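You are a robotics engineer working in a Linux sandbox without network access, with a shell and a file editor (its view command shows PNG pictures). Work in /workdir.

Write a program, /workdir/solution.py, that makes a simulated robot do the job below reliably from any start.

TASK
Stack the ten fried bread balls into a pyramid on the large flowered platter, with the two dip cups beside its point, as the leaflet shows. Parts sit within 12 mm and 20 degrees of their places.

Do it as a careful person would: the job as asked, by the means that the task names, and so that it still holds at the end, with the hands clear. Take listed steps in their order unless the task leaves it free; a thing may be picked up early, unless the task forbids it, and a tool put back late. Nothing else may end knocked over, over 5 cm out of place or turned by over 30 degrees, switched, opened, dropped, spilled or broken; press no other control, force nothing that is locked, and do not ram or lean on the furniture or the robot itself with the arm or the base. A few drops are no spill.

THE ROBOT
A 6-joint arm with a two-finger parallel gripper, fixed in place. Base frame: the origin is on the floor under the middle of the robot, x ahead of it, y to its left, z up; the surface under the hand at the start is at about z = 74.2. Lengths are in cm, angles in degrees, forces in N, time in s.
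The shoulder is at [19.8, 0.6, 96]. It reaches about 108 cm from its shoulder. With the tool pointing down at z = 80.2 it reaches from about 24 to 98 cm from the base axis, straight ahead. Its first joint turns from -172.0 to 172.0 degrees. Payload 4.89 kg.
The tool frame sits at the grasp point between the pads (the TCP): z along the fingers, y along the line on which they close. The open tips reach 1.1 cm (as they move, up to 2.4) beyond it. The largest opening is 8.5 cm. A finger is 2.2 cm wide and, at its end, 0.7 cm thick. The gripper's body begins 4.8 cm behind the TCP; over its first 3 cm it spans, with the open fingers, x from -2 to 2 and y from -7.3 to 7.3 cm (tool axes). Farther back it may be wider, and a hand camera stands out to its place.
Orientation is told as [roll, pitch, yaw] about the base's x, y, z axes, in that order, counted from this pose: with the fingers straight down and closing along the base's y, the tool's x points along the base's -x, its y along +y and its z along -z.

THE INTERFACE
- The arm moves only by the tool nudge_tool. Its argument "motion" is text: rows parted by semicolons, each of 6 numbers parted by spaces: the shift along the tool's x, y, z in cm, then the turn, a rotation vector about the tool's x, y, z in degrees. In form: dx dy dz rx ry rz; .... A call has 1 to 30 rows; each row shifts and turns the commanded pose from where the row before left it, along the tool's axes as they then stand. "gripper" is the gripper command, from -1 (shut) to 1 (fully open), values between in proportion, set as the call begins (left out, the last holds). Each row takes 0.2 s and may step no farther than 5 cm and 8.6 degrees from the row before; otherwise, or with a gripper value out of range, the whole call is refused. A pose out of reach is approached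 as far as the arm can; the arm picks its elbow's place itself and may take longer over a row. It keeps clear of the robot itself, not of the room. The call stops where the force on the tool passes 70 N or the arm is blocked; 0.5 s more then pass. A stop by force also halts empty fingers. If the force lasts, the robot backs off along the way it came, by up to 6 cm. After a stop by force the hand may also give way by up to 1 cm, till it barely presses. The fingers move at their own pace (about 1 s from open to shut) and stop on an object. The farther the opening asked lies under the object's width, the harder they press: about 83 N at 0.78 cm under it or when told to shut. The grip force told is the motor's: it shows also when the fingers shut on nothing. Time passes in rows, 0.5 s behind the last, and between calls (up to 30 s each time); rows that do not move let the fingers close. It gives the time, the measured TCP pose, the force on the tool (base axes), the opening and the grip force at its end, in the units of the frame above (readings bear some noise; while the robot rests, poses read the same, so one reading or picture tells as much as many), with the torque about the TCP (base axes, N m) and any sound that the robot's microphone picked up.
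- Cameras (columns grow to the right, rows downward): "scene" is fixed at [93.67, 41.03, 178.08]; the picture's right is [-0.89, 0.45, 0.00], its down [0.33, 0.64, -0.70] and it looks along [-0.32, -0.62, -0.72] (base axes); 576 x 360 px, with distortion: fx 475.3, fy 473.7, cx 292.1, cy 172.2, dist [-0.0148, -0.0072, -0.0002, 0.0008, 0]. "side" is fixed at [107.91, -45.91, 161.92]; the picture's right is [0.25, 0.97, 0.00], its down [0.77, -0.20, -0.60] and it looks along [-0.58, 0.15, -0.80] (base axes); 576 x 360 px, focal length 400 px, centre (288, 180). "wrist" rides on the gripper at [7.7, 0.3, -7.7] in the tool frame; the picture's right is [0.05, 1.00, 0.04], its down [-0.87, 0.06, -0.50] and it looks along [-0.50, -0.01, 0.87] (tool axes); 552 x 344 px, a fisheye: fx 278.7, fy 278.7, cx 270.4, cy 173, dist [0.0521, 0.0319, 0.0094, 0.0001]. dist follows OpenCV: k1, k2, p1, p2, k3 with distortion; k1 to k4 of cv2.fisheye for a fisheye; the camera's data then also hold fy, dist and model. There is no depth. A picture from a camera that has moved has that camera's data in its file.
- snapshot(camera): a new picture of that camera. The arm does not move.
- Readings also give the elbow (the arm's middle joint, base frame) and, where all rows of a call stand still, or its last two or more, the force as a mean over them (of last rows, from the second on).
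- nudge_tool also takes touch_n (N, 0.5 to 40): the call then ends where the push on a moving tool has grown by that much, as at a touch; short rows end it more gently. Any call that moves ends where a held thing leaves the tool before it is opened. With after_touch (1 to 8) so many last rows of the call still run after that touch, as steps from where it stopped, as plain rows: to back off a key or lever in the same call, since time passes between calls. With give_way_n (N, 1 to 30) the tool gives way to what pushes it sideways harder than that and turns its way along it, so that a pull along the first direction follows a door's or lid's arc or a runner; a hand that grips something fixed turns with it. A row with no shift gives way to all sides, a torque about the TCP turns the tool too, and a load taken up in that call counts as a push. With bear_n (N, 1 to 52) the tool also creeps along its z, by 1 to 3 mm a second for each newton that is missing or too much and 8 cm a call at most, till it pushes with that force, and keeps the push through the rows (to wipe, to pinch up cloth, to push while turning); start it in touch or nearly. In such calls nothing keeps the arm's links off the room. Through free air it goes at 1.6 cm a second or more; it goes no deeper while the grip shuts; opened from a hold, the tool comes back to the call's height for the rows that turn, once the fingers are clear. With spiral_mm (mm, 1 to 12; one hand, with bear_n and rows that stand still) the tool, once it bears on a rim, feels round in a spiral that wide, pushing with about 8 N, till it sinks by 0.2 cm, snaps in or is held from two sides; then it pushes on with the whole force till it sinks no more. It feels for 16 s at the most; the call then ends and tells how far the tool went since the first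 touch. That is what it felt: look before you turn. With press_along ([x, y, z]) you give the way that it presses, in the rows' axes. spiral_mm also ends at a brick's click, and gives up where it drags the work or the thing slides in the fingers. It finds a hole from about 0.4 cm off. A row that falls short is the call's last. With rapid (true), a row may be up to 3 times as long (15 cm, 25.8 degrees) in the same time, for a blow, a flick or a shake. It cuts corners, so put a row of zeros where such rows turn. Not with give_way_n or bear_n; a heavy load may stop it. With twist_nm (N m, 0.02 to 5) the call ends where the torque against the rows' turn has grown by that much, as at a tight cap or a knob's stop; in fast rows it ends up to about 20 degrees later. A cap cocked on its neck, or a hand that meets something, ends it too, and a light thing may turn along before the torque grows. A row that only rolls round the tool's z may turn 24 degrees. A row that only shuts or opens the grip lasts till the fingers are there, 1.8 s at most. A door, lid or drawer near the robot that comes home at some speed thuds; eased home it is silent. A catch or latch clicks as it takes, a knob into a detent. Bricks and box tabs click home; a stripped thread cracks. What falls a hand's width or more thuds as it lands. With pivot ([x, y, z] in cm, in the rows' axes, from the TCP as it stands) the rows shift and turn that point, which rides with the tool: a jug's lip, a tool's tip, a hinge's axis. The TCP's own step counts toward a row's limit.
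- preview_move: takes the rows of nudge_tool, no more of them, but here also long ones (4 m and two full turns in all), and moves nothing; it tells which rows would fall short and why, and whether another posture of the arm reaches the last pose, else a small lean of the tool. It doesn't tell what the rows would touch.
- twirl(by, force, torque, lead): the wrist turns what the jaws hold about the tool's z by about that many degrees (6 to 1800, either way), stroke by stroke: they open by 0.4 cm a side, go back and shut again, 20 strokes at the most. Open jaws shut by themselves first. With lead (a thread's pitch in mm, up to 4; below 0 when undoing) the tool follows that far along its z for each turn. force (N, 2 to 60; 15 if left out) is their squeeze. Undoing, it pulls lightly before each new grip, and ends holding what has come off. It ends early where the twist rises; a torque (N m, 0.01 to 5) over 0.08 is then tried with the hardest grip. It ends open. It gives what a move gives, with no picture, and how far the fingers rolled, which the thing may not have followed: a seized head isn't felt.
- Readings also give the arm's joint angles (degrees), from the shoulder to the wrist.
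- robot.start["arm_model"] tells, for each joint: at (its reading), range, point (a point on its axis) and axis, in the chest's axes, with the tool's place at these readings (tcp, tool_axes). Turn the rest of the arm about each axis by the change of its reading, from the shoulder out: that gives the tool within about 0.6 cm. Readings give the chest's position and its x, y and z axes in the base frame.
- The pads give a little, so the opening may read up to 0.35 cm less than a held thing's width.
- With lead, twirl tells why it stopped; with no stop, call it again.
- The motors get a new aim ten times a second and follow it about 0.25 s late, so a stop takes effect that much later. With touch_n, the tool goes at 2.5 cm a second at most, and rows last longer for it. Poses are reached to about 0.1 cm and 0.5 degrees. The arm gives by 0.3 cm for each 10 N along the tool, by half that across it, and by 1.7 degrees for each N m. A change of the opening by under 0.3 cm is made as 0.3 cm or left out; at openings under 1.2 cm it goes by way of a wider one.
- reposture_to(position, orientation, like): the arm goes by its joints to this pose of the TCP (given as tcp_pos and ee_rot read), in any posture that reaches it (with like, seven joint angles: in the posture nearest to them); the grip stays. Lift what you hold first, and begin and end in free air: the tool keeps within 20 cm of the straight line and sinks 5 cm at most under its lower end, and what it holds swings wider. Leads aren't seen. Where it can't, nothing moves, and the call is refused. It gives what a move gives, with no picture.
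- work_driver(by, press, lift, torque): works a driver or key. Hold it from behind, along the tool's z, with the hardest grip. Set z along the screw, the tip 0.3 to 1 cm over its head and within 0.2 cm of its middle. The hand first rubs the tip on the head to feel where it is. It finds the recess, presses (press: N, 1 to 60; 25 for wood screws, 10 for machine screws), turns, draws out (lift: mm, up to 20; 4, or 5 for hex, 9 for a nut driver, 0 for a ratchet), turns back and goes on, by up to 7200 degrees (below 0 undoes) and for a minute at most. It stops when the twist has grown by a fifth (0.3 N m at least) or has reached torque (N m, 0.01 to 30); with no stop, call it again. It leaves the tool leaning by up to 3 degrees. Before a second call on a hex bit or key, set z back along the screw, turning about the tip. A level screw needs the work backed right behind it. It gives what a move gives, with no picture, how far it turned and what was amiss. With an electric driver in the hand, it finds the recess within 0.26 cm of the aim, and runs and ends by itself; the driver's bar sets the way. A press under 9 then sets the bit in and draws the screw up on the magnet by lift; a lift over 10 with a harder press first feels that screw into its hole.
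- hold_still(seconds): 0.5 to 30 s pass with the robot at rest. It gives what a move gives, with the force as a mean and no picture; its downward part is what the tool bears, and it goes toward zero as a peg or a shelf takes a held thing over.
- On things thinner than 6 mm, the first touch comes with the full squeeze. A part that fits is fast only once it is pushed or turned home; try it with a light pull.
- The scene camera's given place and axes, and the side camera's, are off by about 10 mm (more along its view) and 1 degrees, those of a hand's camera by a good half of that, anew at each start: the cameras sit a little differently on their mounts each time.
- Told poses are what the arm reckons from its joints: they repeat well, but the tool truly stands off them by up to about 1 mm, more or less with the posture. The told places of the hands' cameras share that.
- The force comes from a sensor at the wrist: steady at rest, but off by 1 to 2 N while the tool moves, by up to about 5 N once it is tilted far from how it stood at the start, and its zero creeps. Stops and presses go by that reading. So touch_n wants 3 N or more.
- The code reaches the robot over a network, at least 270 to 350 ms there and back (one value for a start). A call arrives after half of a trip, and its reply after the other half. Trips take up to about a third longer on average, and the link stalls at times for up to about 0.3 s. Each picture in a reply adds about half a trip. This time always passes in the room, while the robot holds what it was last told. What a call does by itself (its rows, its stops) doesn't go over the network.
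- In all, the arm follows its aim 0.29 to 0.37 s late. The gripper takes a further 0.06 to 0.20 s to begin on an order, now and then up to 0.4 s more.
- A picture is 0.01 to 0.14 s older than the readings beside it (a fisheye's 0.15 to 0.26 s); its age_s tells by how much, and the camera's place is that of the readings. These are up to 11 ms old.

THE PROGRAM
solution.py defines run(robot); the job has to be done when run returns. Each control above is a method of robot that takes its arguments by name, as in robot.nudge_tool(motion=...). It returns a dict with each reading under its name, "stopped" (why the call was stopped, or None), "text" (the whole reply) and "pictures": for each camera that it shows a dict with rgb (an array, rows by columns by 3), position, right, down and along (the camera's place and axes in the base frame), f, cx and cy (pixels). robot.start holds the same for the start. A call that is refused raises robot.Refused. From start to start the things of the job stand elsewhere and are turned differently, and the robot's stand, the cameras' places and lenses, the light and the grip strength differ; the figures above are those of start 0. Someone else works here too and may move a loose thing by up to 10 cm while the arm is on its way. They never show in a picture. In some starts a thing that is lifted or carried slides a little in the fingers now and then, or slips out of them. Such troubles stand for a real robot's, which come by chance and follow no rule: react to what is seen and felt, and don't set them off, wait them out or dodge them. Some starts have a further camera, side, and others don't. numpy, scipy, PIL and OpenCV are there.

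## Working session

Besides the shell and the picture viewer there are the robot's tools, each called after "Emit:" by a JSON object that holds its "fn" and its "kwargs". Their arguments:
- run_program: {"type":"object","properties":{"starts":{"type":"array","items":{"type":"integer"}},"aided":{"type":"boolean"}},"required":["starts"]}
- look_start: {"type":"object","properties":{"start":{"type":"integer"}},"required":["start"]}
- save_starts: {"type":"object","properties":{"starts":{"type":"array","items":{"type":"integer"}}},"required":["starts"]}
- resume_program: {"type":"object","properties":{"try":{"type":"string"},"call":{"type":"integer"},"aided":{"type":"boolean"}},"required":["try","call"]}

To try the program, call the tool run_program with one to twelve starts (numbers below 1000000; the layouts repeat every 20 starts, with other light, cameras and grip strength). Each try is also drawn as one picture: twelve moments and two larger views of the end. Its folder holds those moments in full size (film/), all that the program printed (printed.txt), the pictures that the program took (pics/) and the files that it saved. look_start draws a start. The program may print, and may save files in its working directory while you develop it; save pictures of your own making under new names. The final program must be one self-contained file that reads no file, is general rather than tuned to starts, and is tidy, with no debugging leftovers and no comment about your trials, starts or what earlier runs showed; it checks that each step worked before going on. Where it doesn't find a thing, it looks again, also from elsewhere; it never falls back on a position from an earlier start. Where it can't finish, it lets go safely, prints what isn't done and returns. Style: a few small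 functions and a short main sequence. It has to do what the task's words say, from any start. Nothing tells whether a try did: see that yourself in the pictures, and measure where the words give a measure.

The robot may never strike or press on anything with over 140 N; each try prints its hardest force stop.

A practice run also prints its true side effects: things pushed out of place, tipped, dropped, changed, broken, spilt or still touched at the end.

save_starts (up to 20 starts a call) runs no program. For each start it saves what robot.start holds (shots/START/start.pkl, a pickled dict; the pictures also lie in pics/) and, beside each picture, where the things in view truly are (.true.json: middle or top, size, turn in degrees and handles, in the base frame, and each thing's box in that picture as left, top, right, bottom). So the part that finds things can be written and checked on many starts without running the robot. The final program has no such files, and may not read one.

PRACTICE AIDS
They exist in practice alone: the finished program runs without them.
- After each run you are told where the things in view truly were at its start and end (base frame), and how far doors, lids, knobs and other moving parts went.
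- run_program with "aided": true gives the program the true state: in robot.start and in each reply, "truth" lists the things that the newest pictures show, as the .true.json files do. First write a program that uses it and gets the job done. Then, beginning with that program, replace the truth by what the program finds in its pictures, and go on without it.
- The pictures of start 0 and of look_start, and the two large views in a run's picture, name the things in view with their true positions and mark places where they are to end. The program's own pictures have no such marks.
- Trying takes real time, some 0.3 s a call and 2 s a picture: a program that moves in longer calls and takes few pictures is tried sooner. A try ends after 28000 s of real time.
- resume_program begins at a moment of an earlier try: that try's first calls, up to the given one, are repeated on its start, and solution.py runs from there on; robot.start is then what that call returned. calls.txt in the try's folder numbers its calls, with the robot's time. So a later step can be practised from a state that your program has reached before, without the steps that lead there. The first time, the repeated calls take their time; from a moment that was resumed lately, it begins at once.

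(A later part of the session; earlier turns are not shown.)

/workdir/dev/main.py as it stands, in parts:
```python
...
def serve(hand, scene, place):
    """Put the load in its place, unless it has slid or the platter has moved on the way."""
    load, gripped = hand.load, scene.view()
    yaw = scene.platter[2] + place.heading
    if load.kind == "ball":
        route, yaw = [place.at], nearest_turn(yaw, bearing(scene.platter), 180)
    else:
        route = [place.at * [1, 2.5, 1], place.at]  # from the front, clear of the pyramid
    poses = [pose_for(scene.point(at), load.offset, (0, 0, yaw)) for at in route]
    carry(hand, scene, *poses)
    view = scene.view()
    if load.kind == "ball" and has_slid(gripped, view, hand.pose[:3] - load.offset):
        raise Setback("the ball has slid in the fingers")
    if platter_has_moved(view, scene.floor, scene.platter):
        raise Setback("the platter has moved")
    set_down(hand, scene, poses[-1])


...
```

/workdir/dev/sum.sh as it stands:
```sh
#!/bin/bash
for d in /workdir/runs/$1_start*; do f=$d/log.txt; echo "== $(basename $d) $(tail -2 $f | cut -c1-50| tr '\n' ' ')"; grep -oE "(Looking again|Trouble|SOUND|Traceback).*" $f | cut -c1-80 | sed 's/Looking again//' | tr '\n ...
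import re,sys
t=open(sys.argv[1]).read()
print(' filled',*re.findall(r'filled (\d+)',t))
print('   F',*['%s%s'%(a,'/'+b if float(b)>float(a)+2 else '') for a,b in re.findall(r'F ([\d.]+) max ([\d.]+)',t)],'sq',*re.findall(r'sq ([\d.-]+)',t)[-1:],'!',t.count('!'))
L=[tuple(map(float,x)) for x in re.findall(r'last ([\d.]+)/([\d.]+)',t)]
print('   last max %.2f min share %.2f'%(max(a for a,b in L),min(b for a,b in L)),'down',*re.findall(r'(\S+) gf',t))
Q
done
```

Emit:
{"fn": "run_program", "kwargs": {"starts": [44,46,54,63,75]}}

```text
start 44: the program ran to its end; ended at 7043 s after 3280 calls; force stops 0; side effects: fried ball broken; picture: runs/036_start44/film.png
truly, at the start (base frame, cm): fried bread ball middle [37.9, -44.2, 76.3], turned 83.0 degrees; fried bread ball middle [70.4, 12.8, 76.3], turned -130.0 degrees; fried bread ball middle [46.5, -43.0, 76.3], turned 60.0 degrees; fried bread ball middle [79.1, 14.5, 76.3], turned 69.0 degrees; fried bread ball middle [47.3, -36.8, 76.3], turned 38.0 degrees; fried bread ball middle [76.3, 22.8, 76.3], turned 50.0 degrees; fried bread ball middle [41.5, -32.0, 76.3], turned 140.0 degrees; fried bread ball middle [69.4, 21.2, 76.3], turned -136.0 degrees; fried bread ball middle [35.1, -38.1, 76.3], turned 108.0 degrees; fried bread ball middle [64.9, 15.8, 76.3], turned -93.0 degrees; tomato sauce cup middle [51.3, 11.0, 75.3], turned -134.0 degrees; mint chutney cup middle [27.1, -27.2, 75.3], turned -121.0 degrees; steel draining plate middle [72.0, 18.2, 74.4], turned 50.0 degrees
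truly, at the end (base frame, cm): fried bread ball middle [60.9, -15.0, 76.4], turned 98.0 degrees; fried bread ball middle [64.7, 15.6, 76.3], turned 72.0 degrees; fried bread ball middle [47.3, -36.6, 76.3], turned -145.0 degrees; fried bread ball middle [59.2, -10.4, 76.5], turned 116.0 degrees; fried bread ball middle [69.2, 21.1, 76.4], turned -42.0 degrees; fried bread ball middle [78.9, 14.4, 76.3], turned -77.0 degrees; fried bread ball middle [70.8, 13.0, 76.3], turned 121.0 degrees; fried bread ball middle [57.7, -18.7, 76.5], turned 3.0 degrees; fried bread ball middle [56.1, -14.0, 76.4], turned -11.0 degrees; fried bread ball middle [46.6, -43.0, 76.3], turned 172.0 degrees; tomato sauce cup middle [51.3, 11.0, 75.3], turned -134.0 degrees; mint chutney cup middle [27.1, -27.2, 75.3], turned -121.0 degrees; steel draining plate middle [43.1, -39.5, 74.4], turned 41.0 degrees; large flowered platter middle [57.0, -11.6, 74.6], turned -131.0 degrees; platter leaflet middle [84.3, -26.5, 87.9], turned -124.0 degrees

start 46: the program ran to its end; ended at 1414 s after 713 calls; force stops 0; side effects: none; picture: runs/036_start46/film.png
truly, at the start (base frame, cm): fried bread ball middle [33.8, -58.0, 77.0], turned 98.0 degrees; fried bread ball middle [91.0, -14.2, 77.0], turned -56.0 degrees; fried bread ball middle [43.0, -56.7, 77.0], turned 47.0 degrees; fried bread ball middle [97.0, -11.0, 77.0], turned 26.0 degrees; fried bread ball middle [47.7, -50.5, 77.0], turned -111.0 degrees; fried bread ball middle [93.2, -2.5, 77.0], turned 159.0 degrees; fried bread ball middle [40.3, -44.2, 77.0], turned 81.0 degrees; fried bread ball middle [87.2, -3.6, 77.0], turned 43.0 degrees; fried bread ball middle [34.1, -47.3, 77.0], turned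 33.0 degrees; fried bread ball middle [82.4, -8.6, 77.0], turned 150.0 degrees; tomato sauce cup middle [70.1, -4.0, 75.9], turned -11.0 degrees; mint chutney cup middle [48.4, -23.2, 75.9], turned 172.0 degrees; large flowered platter middle [67.4, -32.7, 75.3], turned -140.0 degrees
truly, at the end (base frame, cm): fried bread ball middle [66.1, -35.0, 77.1], turned 136.0 degrees; fried bread ball middle [71.8, -34.1, 81.0], turned -26.0 degrees; fried bread ball middle [65.2, -30.1, 77.1], turned 28.0 degrees; fried bread ball middle [69.0, -34.7, 84.7], turned 2.0 degrees; fried bread ball middle [67.0, -39.9, 77.1], turned 166.0 degrees; fried bread ball middle [66.9, -32.4, 80.9], turned 120.0 degrees; fried bread ball middle [69.9, -31.4, 77.4], turned -11.0 degrees; fried bread ball middle [67.9, -37.3, 80.9], turned -38.0 degrees; fried bread ball middle [70.8, -36.7, 77.1], turned 10.0 degrees; fried bread ball middle [74.6, -33.6, 77.1], turned 162.0 degrees; tomato sauce cup middle [68.4, -23.6, 76.5], turned -83.0 degrees; mint chutney cup middle [58.4, -32.1, 76.5], turned -160.0 degrees; large flowered platter middle [67.4, -32.7, 75.3], turned -140.0 degrees; platter leaflet middle [85.3, -56.4, 88.5], turned -142.0 degrees

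start 54: the program ran to its end; ended at 1449 s after 728 calls; force stops 0; side effects: none; picture: runs/036_start54/film.png
truly, at the start (base frame, cm): fried bread ball middle [48.7, -45.4, 75.5], turned -54.0 degrees; fried bread ball middle [87.0, -7.0, 75.5], turned -79.0 degrees; fried bread ball middle [54.8, -43.9, 75.5], turned 137.0 degrees; fried bread ball middle [94.0, -7.6, 75.5], turned 179.0 degrees; fried bread ball middle [55.0, -38.0, 75.5], turned -8.0 degrees; fried bread ball middle [95.8, 0.6, 75.5], turned 96.0 degrees; fried bread ball middle [46.6, -35.3, 75.5], turned 129.0 degrees; fried bread ball middle [89.2, 5.4, 75.5], turned -165.0 degrees; fried bread ball middle [42.4, -41.1, 75.5], turned 100.0 degrees; fried bread ball middle [84.5, -0.7, 75.5], turned 176.0 degrees; tomato sauce cup middle [46.4, -23.5, 74.5], turned 107.0 degrees; mint chutney cup middle [72.0, 3.6, 74.5], turned -116.0 degrees; steel draining plate middle [49.1, -42.1, 73.7], turned 64.0 degrees
truly, at the end (base frame, cm): fried bread ball middle [74.4, -29.1, 75.7], turned -131.0 degrees; fried bread ball middle [74.8, -26.4, 79.2], turned -155.0 degrees; fried bread ball middle [80.2, -21.6, 75.6], turned 75.0 degrees; fried bread ball middle [73.0, -22.2, 78.9], turned -14.0 degrees; fried bread ball middle [72.5, -24.8, 75.7], turned 70.0 degrees; fried bread ball middle [75.3, -23.8, 82.8], turned 80.0 degrees; fried bread ball middle [77.3, -25.3, 75.7], turned 106.0 degrees; fried bread ball middle [77.6, -22.7, 79.2], turned -123.0 degrees; fried bread ball middle [75.4, -21.1, 75.7], turned 2.0 degrees; fried bread ball middle [70.9, -20.5, 75.7], turned 158.0 degrees; tomato sauce cup middle [72.2, -13.9, 75.0], turned 38.0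 degrees; mint chutney cup middle [64.8, -23.9, 75.0], turned -85.0 degrees; large flowered platter middle [73.3, -22.4, 73.9], turned -127.0 degrees; platter leaflet middle [94.7, -45.5, 85.9], turned -125.0 degrees; steel draining plate middle [89.9, -1.7, 73.7], turned 24.0 degrees; steel draining plate middle [49.1, -42.1, 73.7], turned 64.0 degrees

start 63: the program ran to its end; ended at 1396 s after 695 calls; force stops 0; side effects: none; picture: runs/036_start63/film.png
truly, at the start (base frame, cm): fried bread ball middle [12.2, -57.4, 75.8], turned -59.0 degrees; fried bread ball middle [74.0, -22.2, 75.8], turned 161.0 degrees; fried bread ball middle [24.1, -59.2, 75.8], turned -10.0 degrees; fried bread ball middle [83.2, -20.4, 75.8], turned 162.0 degrees; fried bread ball middle [27.6, -51.5, 75.8], turned 134.0 degrees; fried bread ball middle [83.6, -12.8, 75.8], turned -14.0 degrees; fried bread ball middle [21.6, -45.8, 75.8], turned 159.0 degrees; fried bread ball middle [76.1, -13.5, 75.8], turned -108.0 degrees; fried bread ball middle [14.1, -47.8, 75.8], turned -166.0 degrees; fried bread ball middle [69.9, -17.2, 75.8], turned 9.0 degrees; tomato sauce cup middle [35.5, -21.9, 74.7], turned 148.0 degrees; mint chutney cup middle [58.1, -8.3, 74.7], turned 107.0 degrees; steel draining plate middle [77.4, -17.8, 73.7], turned 29.0 degrees; large flowered platter middle [50.0, -35.9, 74.1], turned -114.0 degrees
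truly, at the end (base frame, cm): fried bread ball middle [52.9, -42.8, 75.9], turned -104.0 degrees; fried bread ball middle [54.6, -35.1, 79.7], turned -124.0 degrees; fried bread ball middle [57.2, -33.2, 76.0], turned 95.0 degrees; fried bread ball middle [52.1, -36.8, 83.4], turned 179.0 degrees; fried bread ball middle [49.6, -38.6, 75.9], turned -150.0 degrees; fried bread ball middle [49.3, -35.6, 79.7], turned 97.0 degrees; fried bread ball middle [54.9, -38.0, 75.9], turned 177.0 degrees; fried bread ball middle [52.4, -39.8, 79.7], turned -149.0 degrees; fried bread ball middle [51.8, -33.2, 76.0], turned -175.0 degrees; fried bread ball middle [46.6, -34.4, 75.9], turned 11.0 degrees; tomato sauce cup middle [46.8, -27.4, 75.3], turned 114.0 degrees; mint chutney cup middle [41.6, -39.4, 75.3], turned 173.0 degrees; large flowered platter middle [49.9, -35.9, 74.1], turned -113.0 degrees; platter leaflet middle [67.3, -59.8, 87.0], turned -143.0 degrees

start 75: the program ran to its end; ended at 1372 s after 676 calls; force stops 0; side effects: none; picture: runs/036_start75/film.png
truly, at the start (base frame, cm): fried bread ball middle [38.1, -46.7, 77.0], turned -8.0 degrees; fried bread ball middle [89.4, -2.2, 77.0], turned 23.0 degrees; fried bread ball middle [44.8, -41.2, 77.0], turned -42.0 degrees; fried bread ball middle [93.7, 3.3, 77.0], turned 133.0 degrees; fried bread ball middle [43.9, -35.2, 77.0], turned -71.0 degrees; fried bread ball middle [88.7, 11.3, 77.0], turned 117.0 degrees; fried bread ball middle [34.4, -33.8, 77.0], turned -120.0 degrees; fried bread ball middle [81.3, 6.5, 77.0], turned 32.0 degrees; fried bread ball middle [32.7, -40.7, 77.0], turned 133.0 degrees; fried bread ball middle [82.4, 0.2, 77.0], turned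 -3.0 degrees; tomato sauce cup middle [63.4, 13.7, 76.0], turned 161.0 degrees; mint chutney cup middle [39.4, -17.3, 76.0], turned 120.0 degrees; steel draining plate middle [38.4, -40.6, 75.0], turned 64.0 degrees; large flowered platter middle [62.5, -19.3, 75.4], turned -142.0 degrees
truly, at the end (base frame, cm): fried bread ball middle [61.9, -26.5, 77.2], turned 78.0 degrees; fried bread ball middle [62.1, -18.8, 80.8], turned -50.0 degrees; fried bread ball middle [69.6, -20.4, 77.2], turned -44.0 degrees; fried bread ball middle [63.9, -21.1, 84.8], turned 100.0 degrees; fried bread ball middle [61.1, -21.5, 77.2], turned -15.0 degrees; fried bread ball middle [66.8, -20.9, 81.0], turned 142.0 degrees; fried bread ball middle [65.7, -23.3, 77.2], turned -123.0 degrees; fried bread ball middle [60.4, -16.6, 77.2], turned 18.0 degrees; fried bread ball middle [65.0, -18.4, 77.2], turned 50.0 degrees; fried bread ball middle [62.9, -23.8, 81.0], turned 84.0 degrees; tomato sauce cup middle [63.7, -10.4, 76.5], turned 78.0 degrees; mint chutney cup middle [53.5, -18.4, 76.5], turned 137.0 degrees; large flowered platter middle [62.5, -19.3, 75.4], turned -142.0 degrees; platter leaflet middle [85.3, -43.5, 88.1], turned -128.0 degrees; steel draining plate middle [38.2, -40.7, 75.0], turned 64.0 degrees
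```

```bash
cd /workdir && cp dev/main.py solution.py; bash dev/sum.sh 036 | sed 's/the ball has slid in the fingers/slid/g' | cut -c1-300
```

```text
== 036_start44 Not done. Not in place: ball, ball, ball, ball, ba END calls 3280 cpu 84 
: slid;: slid;: slid;: slid;: slid;: slid;: slid;: stopped in row 5: the held thing left the tool; the commanded pos;: slid; filled 0 1 1 2 3 3 4 5 6 7 7 8 9 4 7 7 7 8 9 9 4 4 4 4 4 4 4 0 0 0 0 0 1 2 3 4 5 6 7 8 9 3 3 3 3 3 3 3 4 5 6 7 7 8 9 0 0 0 0 0 0 0 0 0 0 1 2 3 4 4
   F 2.9 3.3 3.5 3.3 2.8 3.3 3.6 2.1 2.7 2.8 3.6 3.0 3.5 2.5 1.9 3.3 3.8 2.8 2.5 3.0 3.1 2.9 4.4 2.9 3.0 3.3 4.4 3.2 2.1 2.2 4.5 2.3 2.7 3.5 3.2 2.9 2.9 3.6 3.3 3.7 3.5 5.2 5.2 4.3 2.9 5.2 3.0 3.4 3.8 3.4 4.8/12.6 4.7 2.9 2.4 3.0 3.6 4.4 1.6 2.2 3.0 2.6 3.4 3.6 3.4 2.9 2.8 2.8 3.0 2.1 2.7 sq ! 3
   last max 0.38 min share 0.82 down -0.33:1.6(-0.06) 0.11:2.0 0.23:1.9 -0.26:0.5(-0.03) 0.35:3.0 0.18:3.4 0.22:1.6(-0.13) 0.06:0.9(-0.18) 0.27:0.6(-0.29) -0.06:1.0(-0.24) 0.02:-0.0(-0.13) 0.06:2.2 0.01:0.7(-0.12) 0.04:1.0(-0.11) 0.16:0.8(-0.11) 0.08:-0.4(-0.09) 0.40:2.0 -0.08:0.5(-0.13) -0.12:0.7(-
== 036_start46 The pyramid and both cups are in place. END calls 713 cpu 31 
: slid;: slid;: slid; filled 0 1 1 2 3 4 4 5 6 7 8 8 9 9 10 11 12
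   F 1.4 3.1 3.0 2.4 2.1 2.5 1.4 2.1 2.5 2.6 2.3 2.2 1.9 2.1 18.9 19.8 sq ! 1
   last max 0.34 min share 0.85 down 0.17:3.2 0.57:3.3 0.25:3.4 0.17:2.8 0.17:2.6 0.54:2.7 0.17:0.9(-0.25) 0.29:0.9(-0.17) 0.27:0.8(-0.25) 0.09:2.9 0.23:-0.3(-0.20) 0.12:3.9 0.07:1.1(-0.15)
== 036_start54 The pyramid and both cups are in place. END calls 728 cpu 35 
: slid;: slid;: slid; filled 0 1 1 2 3 4 4 5 6 7 8 8 9 9 10 11 12
   F 2.0 3.6 3.8 3.8 4.9/9.3 2.3 2.4 3.5 3.3 3.7 3.9 2.5 3.7 3.8 18.5 19.0 sq ! 6
   last max 0.22 min share 0.57 down 0.07:3.0 0.12:2.5 0.14:1.8 0.08:2.9 0.47:3.2 0.16:1.8 0.07:1.7(-0.35) 0.14:0.0(-0.12) 0.29:0.7(-0.17) 0.03:2.5 0.20:1.0(-0.18) 0.08:2.9 0.10:2.4
== 036_start63 The pyramid and both cups are in place. END calls 695 cpu 36 
: slid;: slid;: slid; filled 0 1 1 2 3 4 4 5 6 7 8 8 9 10 11 12
   F 2.6 2.6 2.4 2.5 2.7 2.5 3.4 3.2 3.0 3.1 2.8 2.7 2.6 15.6 16.2 sq ! 0
   last max 0.37 min share 0.65 down 0.18:2.6 0.53:3.2 0.20:3.3 0.24:2.8 0.46:-0.0 0.16:3.0 0.17:0.8(-0.24) 0.22:0.9(-0.13) 0.27:0.2(-0.20) -0.09:1.1(-0.37) -0.02:3.8 -0.42:-0.4
== 036_start75 The pyramid and both cups are in place. END calls 676 cpu 41 
: slid;: slid;: slid; filled 0 1 1 2 3 4 4 5 6 7 8 8 9 10 11 12
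   F 3.6 2.0 3.0 2.8 2.8 2.3 3.0 2.4 2.2 2.8 3.2 1.9 2.0 22.4 20.7 sq ! 2
   last max 0.25 min share 0.78 down 0.27:3.0 0.27:2.8 0.22:3.1 0.22:3.1 0.27:1.7(-0.29) 0.22:3.2 0.05:1.7 0.25:1.1(-0.30) 0.24:0.1(-0.16) 0.19:0.4(-0.17) 0.11:1.9 0.10:2.5
```

```bash
cd /workdir && wc -l dev/main.py && sed -n 1,380p dev/main.py
```

```text
804 dev/main.py
"""Stack ten bread balls into a pyramid on the flowered platter, with the dip cups beside its point.

The platter is inspected before every move, and the first empty place in the leaflet's order is
filled. After any setback the hand is emptied and the counter is surveyed anew.
Lengths are in cm, angles in degrees; a pose is (x, y, z, roll, pitch, yaw) as the robot tells it.
"""
from collections import namedtuple

import cv2
import numpy as np
from numpy.linalg import norm
from scipy.ndimage import gaussian_filter1d, map_coordinates
from scipy.optimize import least_squares, minimize
from scipy.spatial import cKDTree
from scipy.spatial.transform import Rotation

MOST_MOVES, MOST_SETBACKS = 70, 8  # in all, and in a row


class Setback(Exception):
    """A step did not work out, or things are not where they were seen."""


# ---------------------------------------------------------------- geometry

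UP = np.array([0.0, 0.0, 1.0])
LIFT = np.array([0.0, 0.0, 1.0, 0.0, 0.0, 0.0])
FINGERS_DOWN = Rotation.from_euler("y", 180, degrees=True)
SHOULDER = np.array([6.0, 0.0, 96.0])  # on the first joint's axis
WRIST, WRIST_REACH = np.array([0.0, 0.0, -24.2]), 89.5
ROUGH_COUNTER_Z = 74.2


def unit(vector):
    return vector / norm(vector, axis=-1, keepdims=True)


def polar(angle, length=1.0):
    return length * np.array([np.cos(np.radians(angle)), np.sin(np.radians(angle)), 0.0])


def apart(a, b):
    return norm(a[:2] - b[:2])


def bearing(point):
    return np.degrees(np.arctan2(point[1] - SHOULDER[1], point[0] - SHOULDER[0]))


def nearest_turn(angle, wanted, period=360):
    return wanted + (angle - wanted + period / 2) % period - period / 2


def within_range(pose):
    """The same pose, its yaw counted so that the wrist can turn to it."""
    return np.r_[pose[:5], nearest_turn(pose[5], bearing(pose) - 13)]


def attitude(pose):
    return Rotation.from_euler("xyz", pose[3:], degrees=True) * FINGERS_DOWN


def pose_for(target, offset, angles):
    """The pose with `target` at `offset` in the tool frame, leaning outward if reach demands it."""
    upright = Rotation.from_euler("xyz", angles, degrees=True)
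    for lean in range(50):
        turn = Rotation.from_rotvec(polar(bearing(target) - 90, lean), degrees=True) * upright
        tool = turn * FINGERS_DOWN
        if norm(target + tool.apply(WRIST - offset) - SHOULDER) < WRIST_REACH:
            return np.r_[target - tool.apply(offset), turn.as_euler("xyz", degrees=True)]
    raise Setback("a place is out of reach")


# ---------------------------------------------------------------- the leaflet
# In platter widths: x to the right, y to the back, z above the middle of a ball on the platter.

BALL_SIZE, SPACING, LAYER_RISE = 0.163, 0.170, 0.1345
MIDDLE = np.array([0.0, 0.081, 0.0])
Place = namedtuple("Place", "kind at heading slack needs")


def ball_place(angle, ring, layer, *needs):
    at = MIDDLE + polar(angle, ring * SPACING / np.sqrt(3)) + layer * LAYER_RISE * UP
    return Place("ball", at, angle, 0.5 + 0.1 * layer, set(needs))


PLACES = [
    ball_place(90, 1, 0), ball_place(210, 1, 0), ball_place(330, 1, 0),
    ball_place(30, 2, 0, 0, 2), ball_place(150, 2, 0, 0, 1), ball_place(270, 2, 0, 1, 2),
    ball_place(30, 1, 1, 0, 2, 3), ball_place(150, 1, 1, 0, 1, 4), ball_place(270, 1, 1, 1, 2, 5),
    ball_place(90, 0, 2, 6, 7, 8),
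    Place("red cup", np.array([-0.227, -0.219, 0.033]), 40, 0.7, set()),
    Place("green cup", np.array([0.227, -0.219, 0.033]), 140, 0.7, set()),
]

# A ball's centre is its middle, a cup's the middle of its rim. In ball widths: the centre's height
# over a ball's, the radius of the coloured patch, the top and the foot. In cm: how far beyond the
# TCP the centre is held. The tints set the patch off from its ground.
Shape = namedtuple("Shape", "height radius top foot hold tints")
SHAPES = {"ball": Shape(0.0, 0.52, 0.5, 0.5, 1.3, ["golden crust", "ruddy crust"]),
          "red cup": Shape(0.1, 0.45, 0.0, 0.7, 0.3, ["red"]),
          "green cup": Shape(0.1, 0.45, 0.0, 0.7, 0.3, ["green"])}

# The purple marks on the platter's border: x, y, radius.
FLOWERS = np.array([
    [-270, 459, 23], [5, 461, 12], [-83, 429, 31], [75, 399, 32], [-397, 392, 16],
    [-323, 400, 12], [383, 359, 15], [-205, 359, 11], [-34, 325, 12], [-419, 288, 38],
    [410, 260, 45], [-398, 71, 30], [326, 33, 11], [-460, 4, 12], [463, -8, 11],
    [-325, -34, 11], [402, -75, 34], [-409, -260, 44], [423, -295, 46], [33, -326, 12],
    [-381, -358, 15], [204, -361, 11], [-70, -399, 31], [396, -397, 17], [321, -402, 12],
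    [83, -428, 32], [269, -460, 21], [-7, -461, 12]]) / 1000


# ---------------------------------------------------------------- pictures

class View:
    """A picture with its camera; `mount` corrects the camera's told place and axes."""

    def __init__(self, picture, mount):
        self.picture = picture
        self.remount(mount)
        self.lens = np.array([[picture["f"], 0, picture["cx"]],
                              [0, picture.get("fy", picture["f"]), picture["cy"]], [0, 0, 1.0]])
        self.dist = np.array(picture.get("dist", np.zeros(5)), float)
        self.fisheye = picture.get("model") == "fisheye"
        rgb = picture["rgb"].astype(np.float32)
        red, green, blue = cv2.GaussianBlur(rgb, (0, 0), 0.8).transpose(2, 0, 1)
        purple = (0.7 * np.minimum(red, blue) + 0.3 * blue - green) / ((red + green + blue) / 3 + 40)
        r, g, b = np.log(red + 8), np.log(green + 8), np.log(blue + 8)
        self.tints = {"golden crust": r - b, "ruddy crust": 3 * (r - g), "red": r - g, "yellow": g - b,
                      "green": 1.5 * g - 0.5 * r - b, "grey": rgb[..., :2].mean(2),
                      "purple": cv2.GaussianBlur(np.clip(purple, 0, 0.3), (0, 0), 1.0)}

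    def remount(self, mount):
        axes = np.array([self.picture[name] for name in ("right", "down", "along")], float)
        self.origin = np.array(self.picture["position"], float) + mount[:3] @ axes
        self.axes = Rotation.from_rotvec(mount[3:], degrees=True).as_matrix() @ axes

    def pixels(self, points):
        local = (points - self.origin) @ self.axes.T
        aside = np.maximum(norm(local[..., :2], axis=-1), 1e-9)
        angle = np.arctan2(aside, local[..., 2])
        if self.fisheye:
            bent = angle * np.polyval([*self.dist[::-1], 1], angle ** 2)
        else:
            slope = np.tan(np.minimum(angle, 1.0))
            bent = slope * np.polyval([*self.dist[[4, 1, 0]], 1], slope ** 2)
        flat = local[..., :2] * (bent / aside)[..., None]
        return flat * self.lens.diagonal()[:2] + self.lens[:2, 2]

    def ray(self, column, row):
        undistort = cv2.fisheye.undistortPoints if self.fisheye else cv2.undistortPoints
        flat = undistort(np.array([[[column, row]]], float), self.lens, self.dist)
        return unit(np.append(flat, 1) @ self.axes)

    def sample(self, tint, points, outside=np.nan):
        at = self.pixels(points)
        return map_coordinates(self.tints[tint], [at[..., 1], at[..., 0]], order=1, cval=outside)


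def grid(xs, ys, z=0.0):
    return np.stack(np.broadcast_arrays(xs[:, None], ys, z), -1)


def contrast(grey, fine, coarse):
    return cv2.GaussianBlur(grey, (0, 0), fine) / (cv2.GaussianBlur(grey, (0, 0), coarse) + 5) - 1


# ---------------------------------------------------------------- finding the platter
# A platter is (x, y, yaw, width).

def on_platter(platter, z, points):
    x, y, yaw, width = platter
    return [x, y, z] + width * points @ np.array([polar(yaw), polar(yaw + 90), UP])


def rim_share(points):
    """How far out points in platter widths lie: 0 in the middle, 1 on the rounded square rim."""
    return norm(2 * points[..., :2], 4, axis=-1)


def border_pattern():
    """Points on the platter's rising border, and how purple each of them is."""
    points = grid(*[np.arange(-0.5, 0.5, 0.008)] * 2)
    points = points[(rim_share(points) > 0.6) & (rim_share(points) < 0.97)]
    points[:, 2] = 0.05 * np.clip((rim_share(points) - 0.72) / 0.28, 0, 1)
    outside = (norm(points[:, None, :2] - FLOWERS[:, :2], axis=2) - FLOWERS[:, 2]).min(1)
    return points, 1 / (1 + np.exp(outside / 0.005))


BORDER, BORDER_PURPLE = border_pattern()


def search_platter(view, floor):
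    """The best coarse match of the flowers anywhere on the counter: (score, platter)."""
    ground = grid(np.arange(-20, 120, 0.5), np.arange(-110, 110, 0.5), floor + 0.6)
    seen = cv2.GaussianBlur(view.sample("purple", ground, 0), (0, 0), 1.0)
    seen += np.random.default_rng(0).normal(0, 0.005, seen.shape).astype(np.float32)
    window = grid(*[np.arange(-32, 33) * 0.5] * 2)[..., None, :2]
    spread = FLOWERS[:, 2] ** 2 / 2 + 0.00125
    best = (-1,)
    for width in (25, 27, 29):
        for yaw in range(0, 180, 8):
            marks = on_platter((0, 0, yaw, width), 0, FLOWERS)[:, :2]
            blots = np.exp(-((window - marks) ** 2).sum(-1) / width ** 2 / spread)
            drawn = (blots @ (FLOWERS[:, 2] ** 2 / spread)).astype(np.float32)
            _, score, _, (j, i) = cv2.minMaxLoc(cv2.matchTemplate(seen, drawn, cv2.TM_CCOEFF_NORMED))
            middle = ground[i + 32, j + 32, :2]
            best = max(best, (score, *middle, nearest_turn(yaw, bearing(middle) - 90, 180), width))
    return best[0], np.array(best[1:])


def platter_match(view, floor, platter):
    seen = view.sample("purple", on_platter(platter, floor, BORDER))
    shown = ~np.isnan(seen)
    if shown.sum() < 500 or not seen[shown].any():
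        return 0.0
    return np.corrcoef(seen[shown], BORDER_PURPLE[shown])[0, 1]


def platter_has_moved(view, floor, platter):
    beside = [platter_match(view, floor, platter + np.r_[polar(angle), 0]) for angle in range(0, 360, 45)]
    return platter_match(view, floor, platter) < max(0.4, *beside)


def fit_platter(view, floor, guess):
    simplex = guess + np.r_[np.zeros((1, 4)), np.diag([0.5, 0.5, 3, 0.8])]
    fit = minimize(lambda platter: -platter_match(view, floor, platter), guess, method="Nelder-Mead",
                   options=dict(initial_simplex=simplex, xatol=0.01, fatol=1e-4))
    return -fit.fun, fit.x


# ---------------------------------------------------------------- finding round things

SPOKES = np.array([polar(angle)[:2] for angle in range(0, 360, 6)])
Round = namedtuple("Round", "centre radius share hue")


def fit_circle(points, tolerance):
    """The circle of about unit radius through most points: middle, radius, points on it."""
    rows, sums = np.c_[2 * points, np.ones(len(points))], (points ** 2).sum(1)
    picks = np.random.default_rng(0).integers(len(points), size=(150, 3))
    fits = (np.linalg.pinv(rows[picks]) @ sums[picks][..., None])[..., 0]
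    for _ in range(3):
        radii = np.sqrt(np.abs(fits[:, 2] + (fits[:, :2] ** 2).sum(1)))
        misses = np.abs(norm(points - fits[:, None, :2], axis=2) - radii[:, None])
        best = np.argmin(np.minimum(misses, tolerance).sum(1) + 99 * (np.abs(radii - 1) > 0.25))
        middle, on_it = fits[best, :2], misses[best] < tolerance
        fits = np.linalg.lstsq(rows[on_it], sums[on_it], rcond=None)[0][None]
    return middle, radii[best], on_it.sum()


def trace(view, tint, guess, radius):
    """Fit the outline of a ball, or of the sauce in a cup, that is at the height of `guess`."""
    centre, spoke = guess, np.arange(len(SPOKES))
    for play in (0.57, 0.32):
        normal = unit(view.origin - centre) if "crust" in tint else UP
        across = unit(np.cross(normal, view.axes[1]))
        plane = radius * np.array([across, np.cross(normal, across)])
        rings = np.arange(1 - play, 1 + play, 0.01)[:, None, None] * SPOKES
        seen = view.sample(tint, centre + rings @ plane)
        step = np.nan_to_num(gaussian_filter1d(seen, 2.5, axis=0, order=1))[12:-12].argmin(0) + 12
        inner = np.median(np.nan_to_num(seen[0]))
        outer = np.minimum(seen[step + 6, spoke], seen[step + 12, spoke])
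        edge = outer < np.minimum(seen[step - 12, spoke], inner) - max(0.15, 0.22 * inner)
        if edge.sum() < 12:
            return None
        pixel = norm(centre - view.origin) / view.lens[0, 0] / radius
        middle, scale, count = fit_circle(rings[step, spoke][edge], max(0.04, 0.8 * pixel))
        if not 0.6 < scale < 1.4:
            return None
        centre, radius = centre + middle @ plane, radius * scale
    hue = [np.median(view.sample(name, centre + SPOKES @ plane / 2, 0)) for name in ("red", "yellow")]
    depth = (guess[2] - view.origin[2]) / (centre[2] - view.origin[2])
    return Round(view.origin + depth * (centre - view.origin), depth * radius, count / len(SPOKES), hue)


def blobs(view, tint, z, radius):
    """Where at height z there are patches of a tint that could hold about this radius."""
    unglared = cv2.morphologyEx(cv2.medianBlur(view.tints[tint], 5), cv2.MORPH_CLOSE, np.ones((7, 7)))
    guesses = []
    for level in np.arange(1.5, 0.2, -0.12):
        inset = cv2.distanceTransform((unglared > level).astype(np.uint8), cv2.DIST_L2, 5)
        peaks = (inset > 4) & (inset < 100) & (inset == cv2.dilate(inset, np.ones((11, 11))))
        for row, column in np.argwhere(peaks):
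            ray = view.ray(column, row)
            distance = (z - view.origin[2]) / min(ray[2], -0.01)
            guess, scale = view.origin + distance * ray, distance / view.lens[0, 0] / radius
            if (ray[2] < -0.5 and 0.55 < inset[row, column] * scale < 1.3
                    and all(apart(guess, other) > 0.3 * radius for other in guesses)):
                guesses.append(guess)
    return guesses


def spot(view, tints, z, radius):
    """All round patches of these tints that have about this radius at height z."""
    found = []
    for tint in tints:
        for guess in blobs(view, tint, z, radius):
            if all(apart(guess, other.centre) > radius or other.share < 0.6 for other in found):
                patch = trace(view, tint, guess, radius)
                if patch and patch.share >= 0.4 and 0.8 < patch.radius / radius < 1.22:
                    found.append(patch)
    found.sort(key=lambda patch: -patch.share)
    return [patch for i, patch in enumerate(found)
            if all(apart(patch.centre, better.centre) > radius for better in found[:i])]


def has_colour(kind, hue, ball_hue):
    """Colours are judged against that of the balls, as the camera's cast is not known."""
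    (red, yellow), (ball_red, ball_yellow) = hue, ball_hue
    if kind == "ball":
        return (np.abs(red - ball_red) < 0.18) & (yellow > 0.5 * ball_yellow)
    if kind == "red cup":
        return red > ball_red + 0.2
    return (red < ball_red - 0.3) & (yellow - red / 2 > 0.3)


def relief(left, right, centre, ball_hue):
    """Points on ball-coloured surfaces above the level of `centre`, from a level stereo pair."""
    along, cell = unit((right.origin - left.origin) * [1, 1, 0]), 0.07
    ground = grid(np.arange(-17, 17, cell), np.arange(-21, 17, cell))
    ground = centre + ground @ np.array([np.cross(UP, along), along, UP])
    pair = [np.clip(128 + 250 * contrast(view.sample("grey", ground, 0), 0.7, 6), 0, 255).astype(np.uint8)
            for view in (left, right)]
    matcher = cv2.StereoSGBM_create(-4, 64, 5, P1=200, P2=1600, disp12MaxDiff=1, uniquenessRatio=10,
                                    preFilterCap=63, mode=cv2.STEREO_SGBM_MODE_HH)
    shift = np.maximum(matcher.compute(*pair) / 16 * cell, 0)
    hue = [cv2.blur(left.sample(name, ground, 0), (5, 5)) for name in ("red", "yellow")]
    crust = cv2.erode(has_colour("ball", hue, ball_hue).astype(np.uint8), np.ones((5, 5)))
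    rise = shift / (shift + norm(right.origin - left.origin))
    return (ground + rise[..., None] * (left.origin - ground))[(shift > 0) & (crust > 0)]


def spheres(points, radius):
    """The centres of the spheres of this radius that show well in a relief."""
    points = points[np.unique(np.round(points / 0.2), axis=0, return_index=True)[1]]
    random, centres = np.random.default_rng(0), []
    while len(points) > 50:
        patches = points[cKDTree(points).query(random.choice(points, 200), 40)[1]]
        middles = patches.mean(1)
        normals = np.linalg.svd(patches - middles[:, None], full_matrices=False)[2][:, 2]
        guesses = middles - radius * normals * np.sign(normals[:, 2:])
        votes = (np.abs(norm(points - guesses[:, None], axis=2) - radius) < 0.2).sum(1)
        if votes.max() < 60:
            break
        centre = guesses[votes.argmax()]
        for _ in range(2):
            skin = points[np.abs(norm(points - centre, axis=1) - radius) < 0.3]
            centre = least_squares(lambda c: norm(skin - c, axis=1) - radius, centre,
                                   loss="cauchy", f_scale=0.07).x
        above = norm(points - centre, axis=1) - radius
        if (np.abs(above) < 0.15).sum() > 35 * radius ** 2:
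            centres.append(centre)
        points = points[above > 0.3]
    return centres


def has_slid(before, after, centre):
    """Whether the crust of the ball held at `centre` has shifted between two wrist pictures."""
    at = tuple(after.pixels(centre))
    old, new = [cv2.getRectSubPix(contrast(view.tints["grey"], 1, 5), (side, side), at)
                for view, side in ((before, 51), (after, 91))]
    _, score, _, corner = cv2.minMaxLoc(cv2.matchTemplate(new, old, cv2.TM_CCOEFF_NORMED))
    return score < 0.3 or norm(np.subtract(corner, 20)) > 4


# ---------------------------------------------------------------- the hand

FULL_OPENING, STILL = 8.5, np.zeros(6)
LEAST_ORDER = 0.235  # is made as the jaws' shortest stroke; a longer one strikes hard
SIGHT = np.array([-0.26, 0.0, 0.966])  # a line of sight past the fingers, in the tool frame
HAND_OUTLINE = np.array([[x * sx, y * sy, z] for sx in (1, -1) for sy in (1, -1) for x, y, z in (
    (1.1, 3.0, 1.9), (1.1, 3.7, 1.9), (0, 3.7, 1.9), (0, 4.6, -0.5), (0, 6, -2.5), (2, 7.3, -4.8))])
Load = namedtuple("Load", "kind origin offset grasp")


class Hand:
    def __init__(self, robot):
        self.robot, self.reading, self.load = robot, robot.start, None
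```

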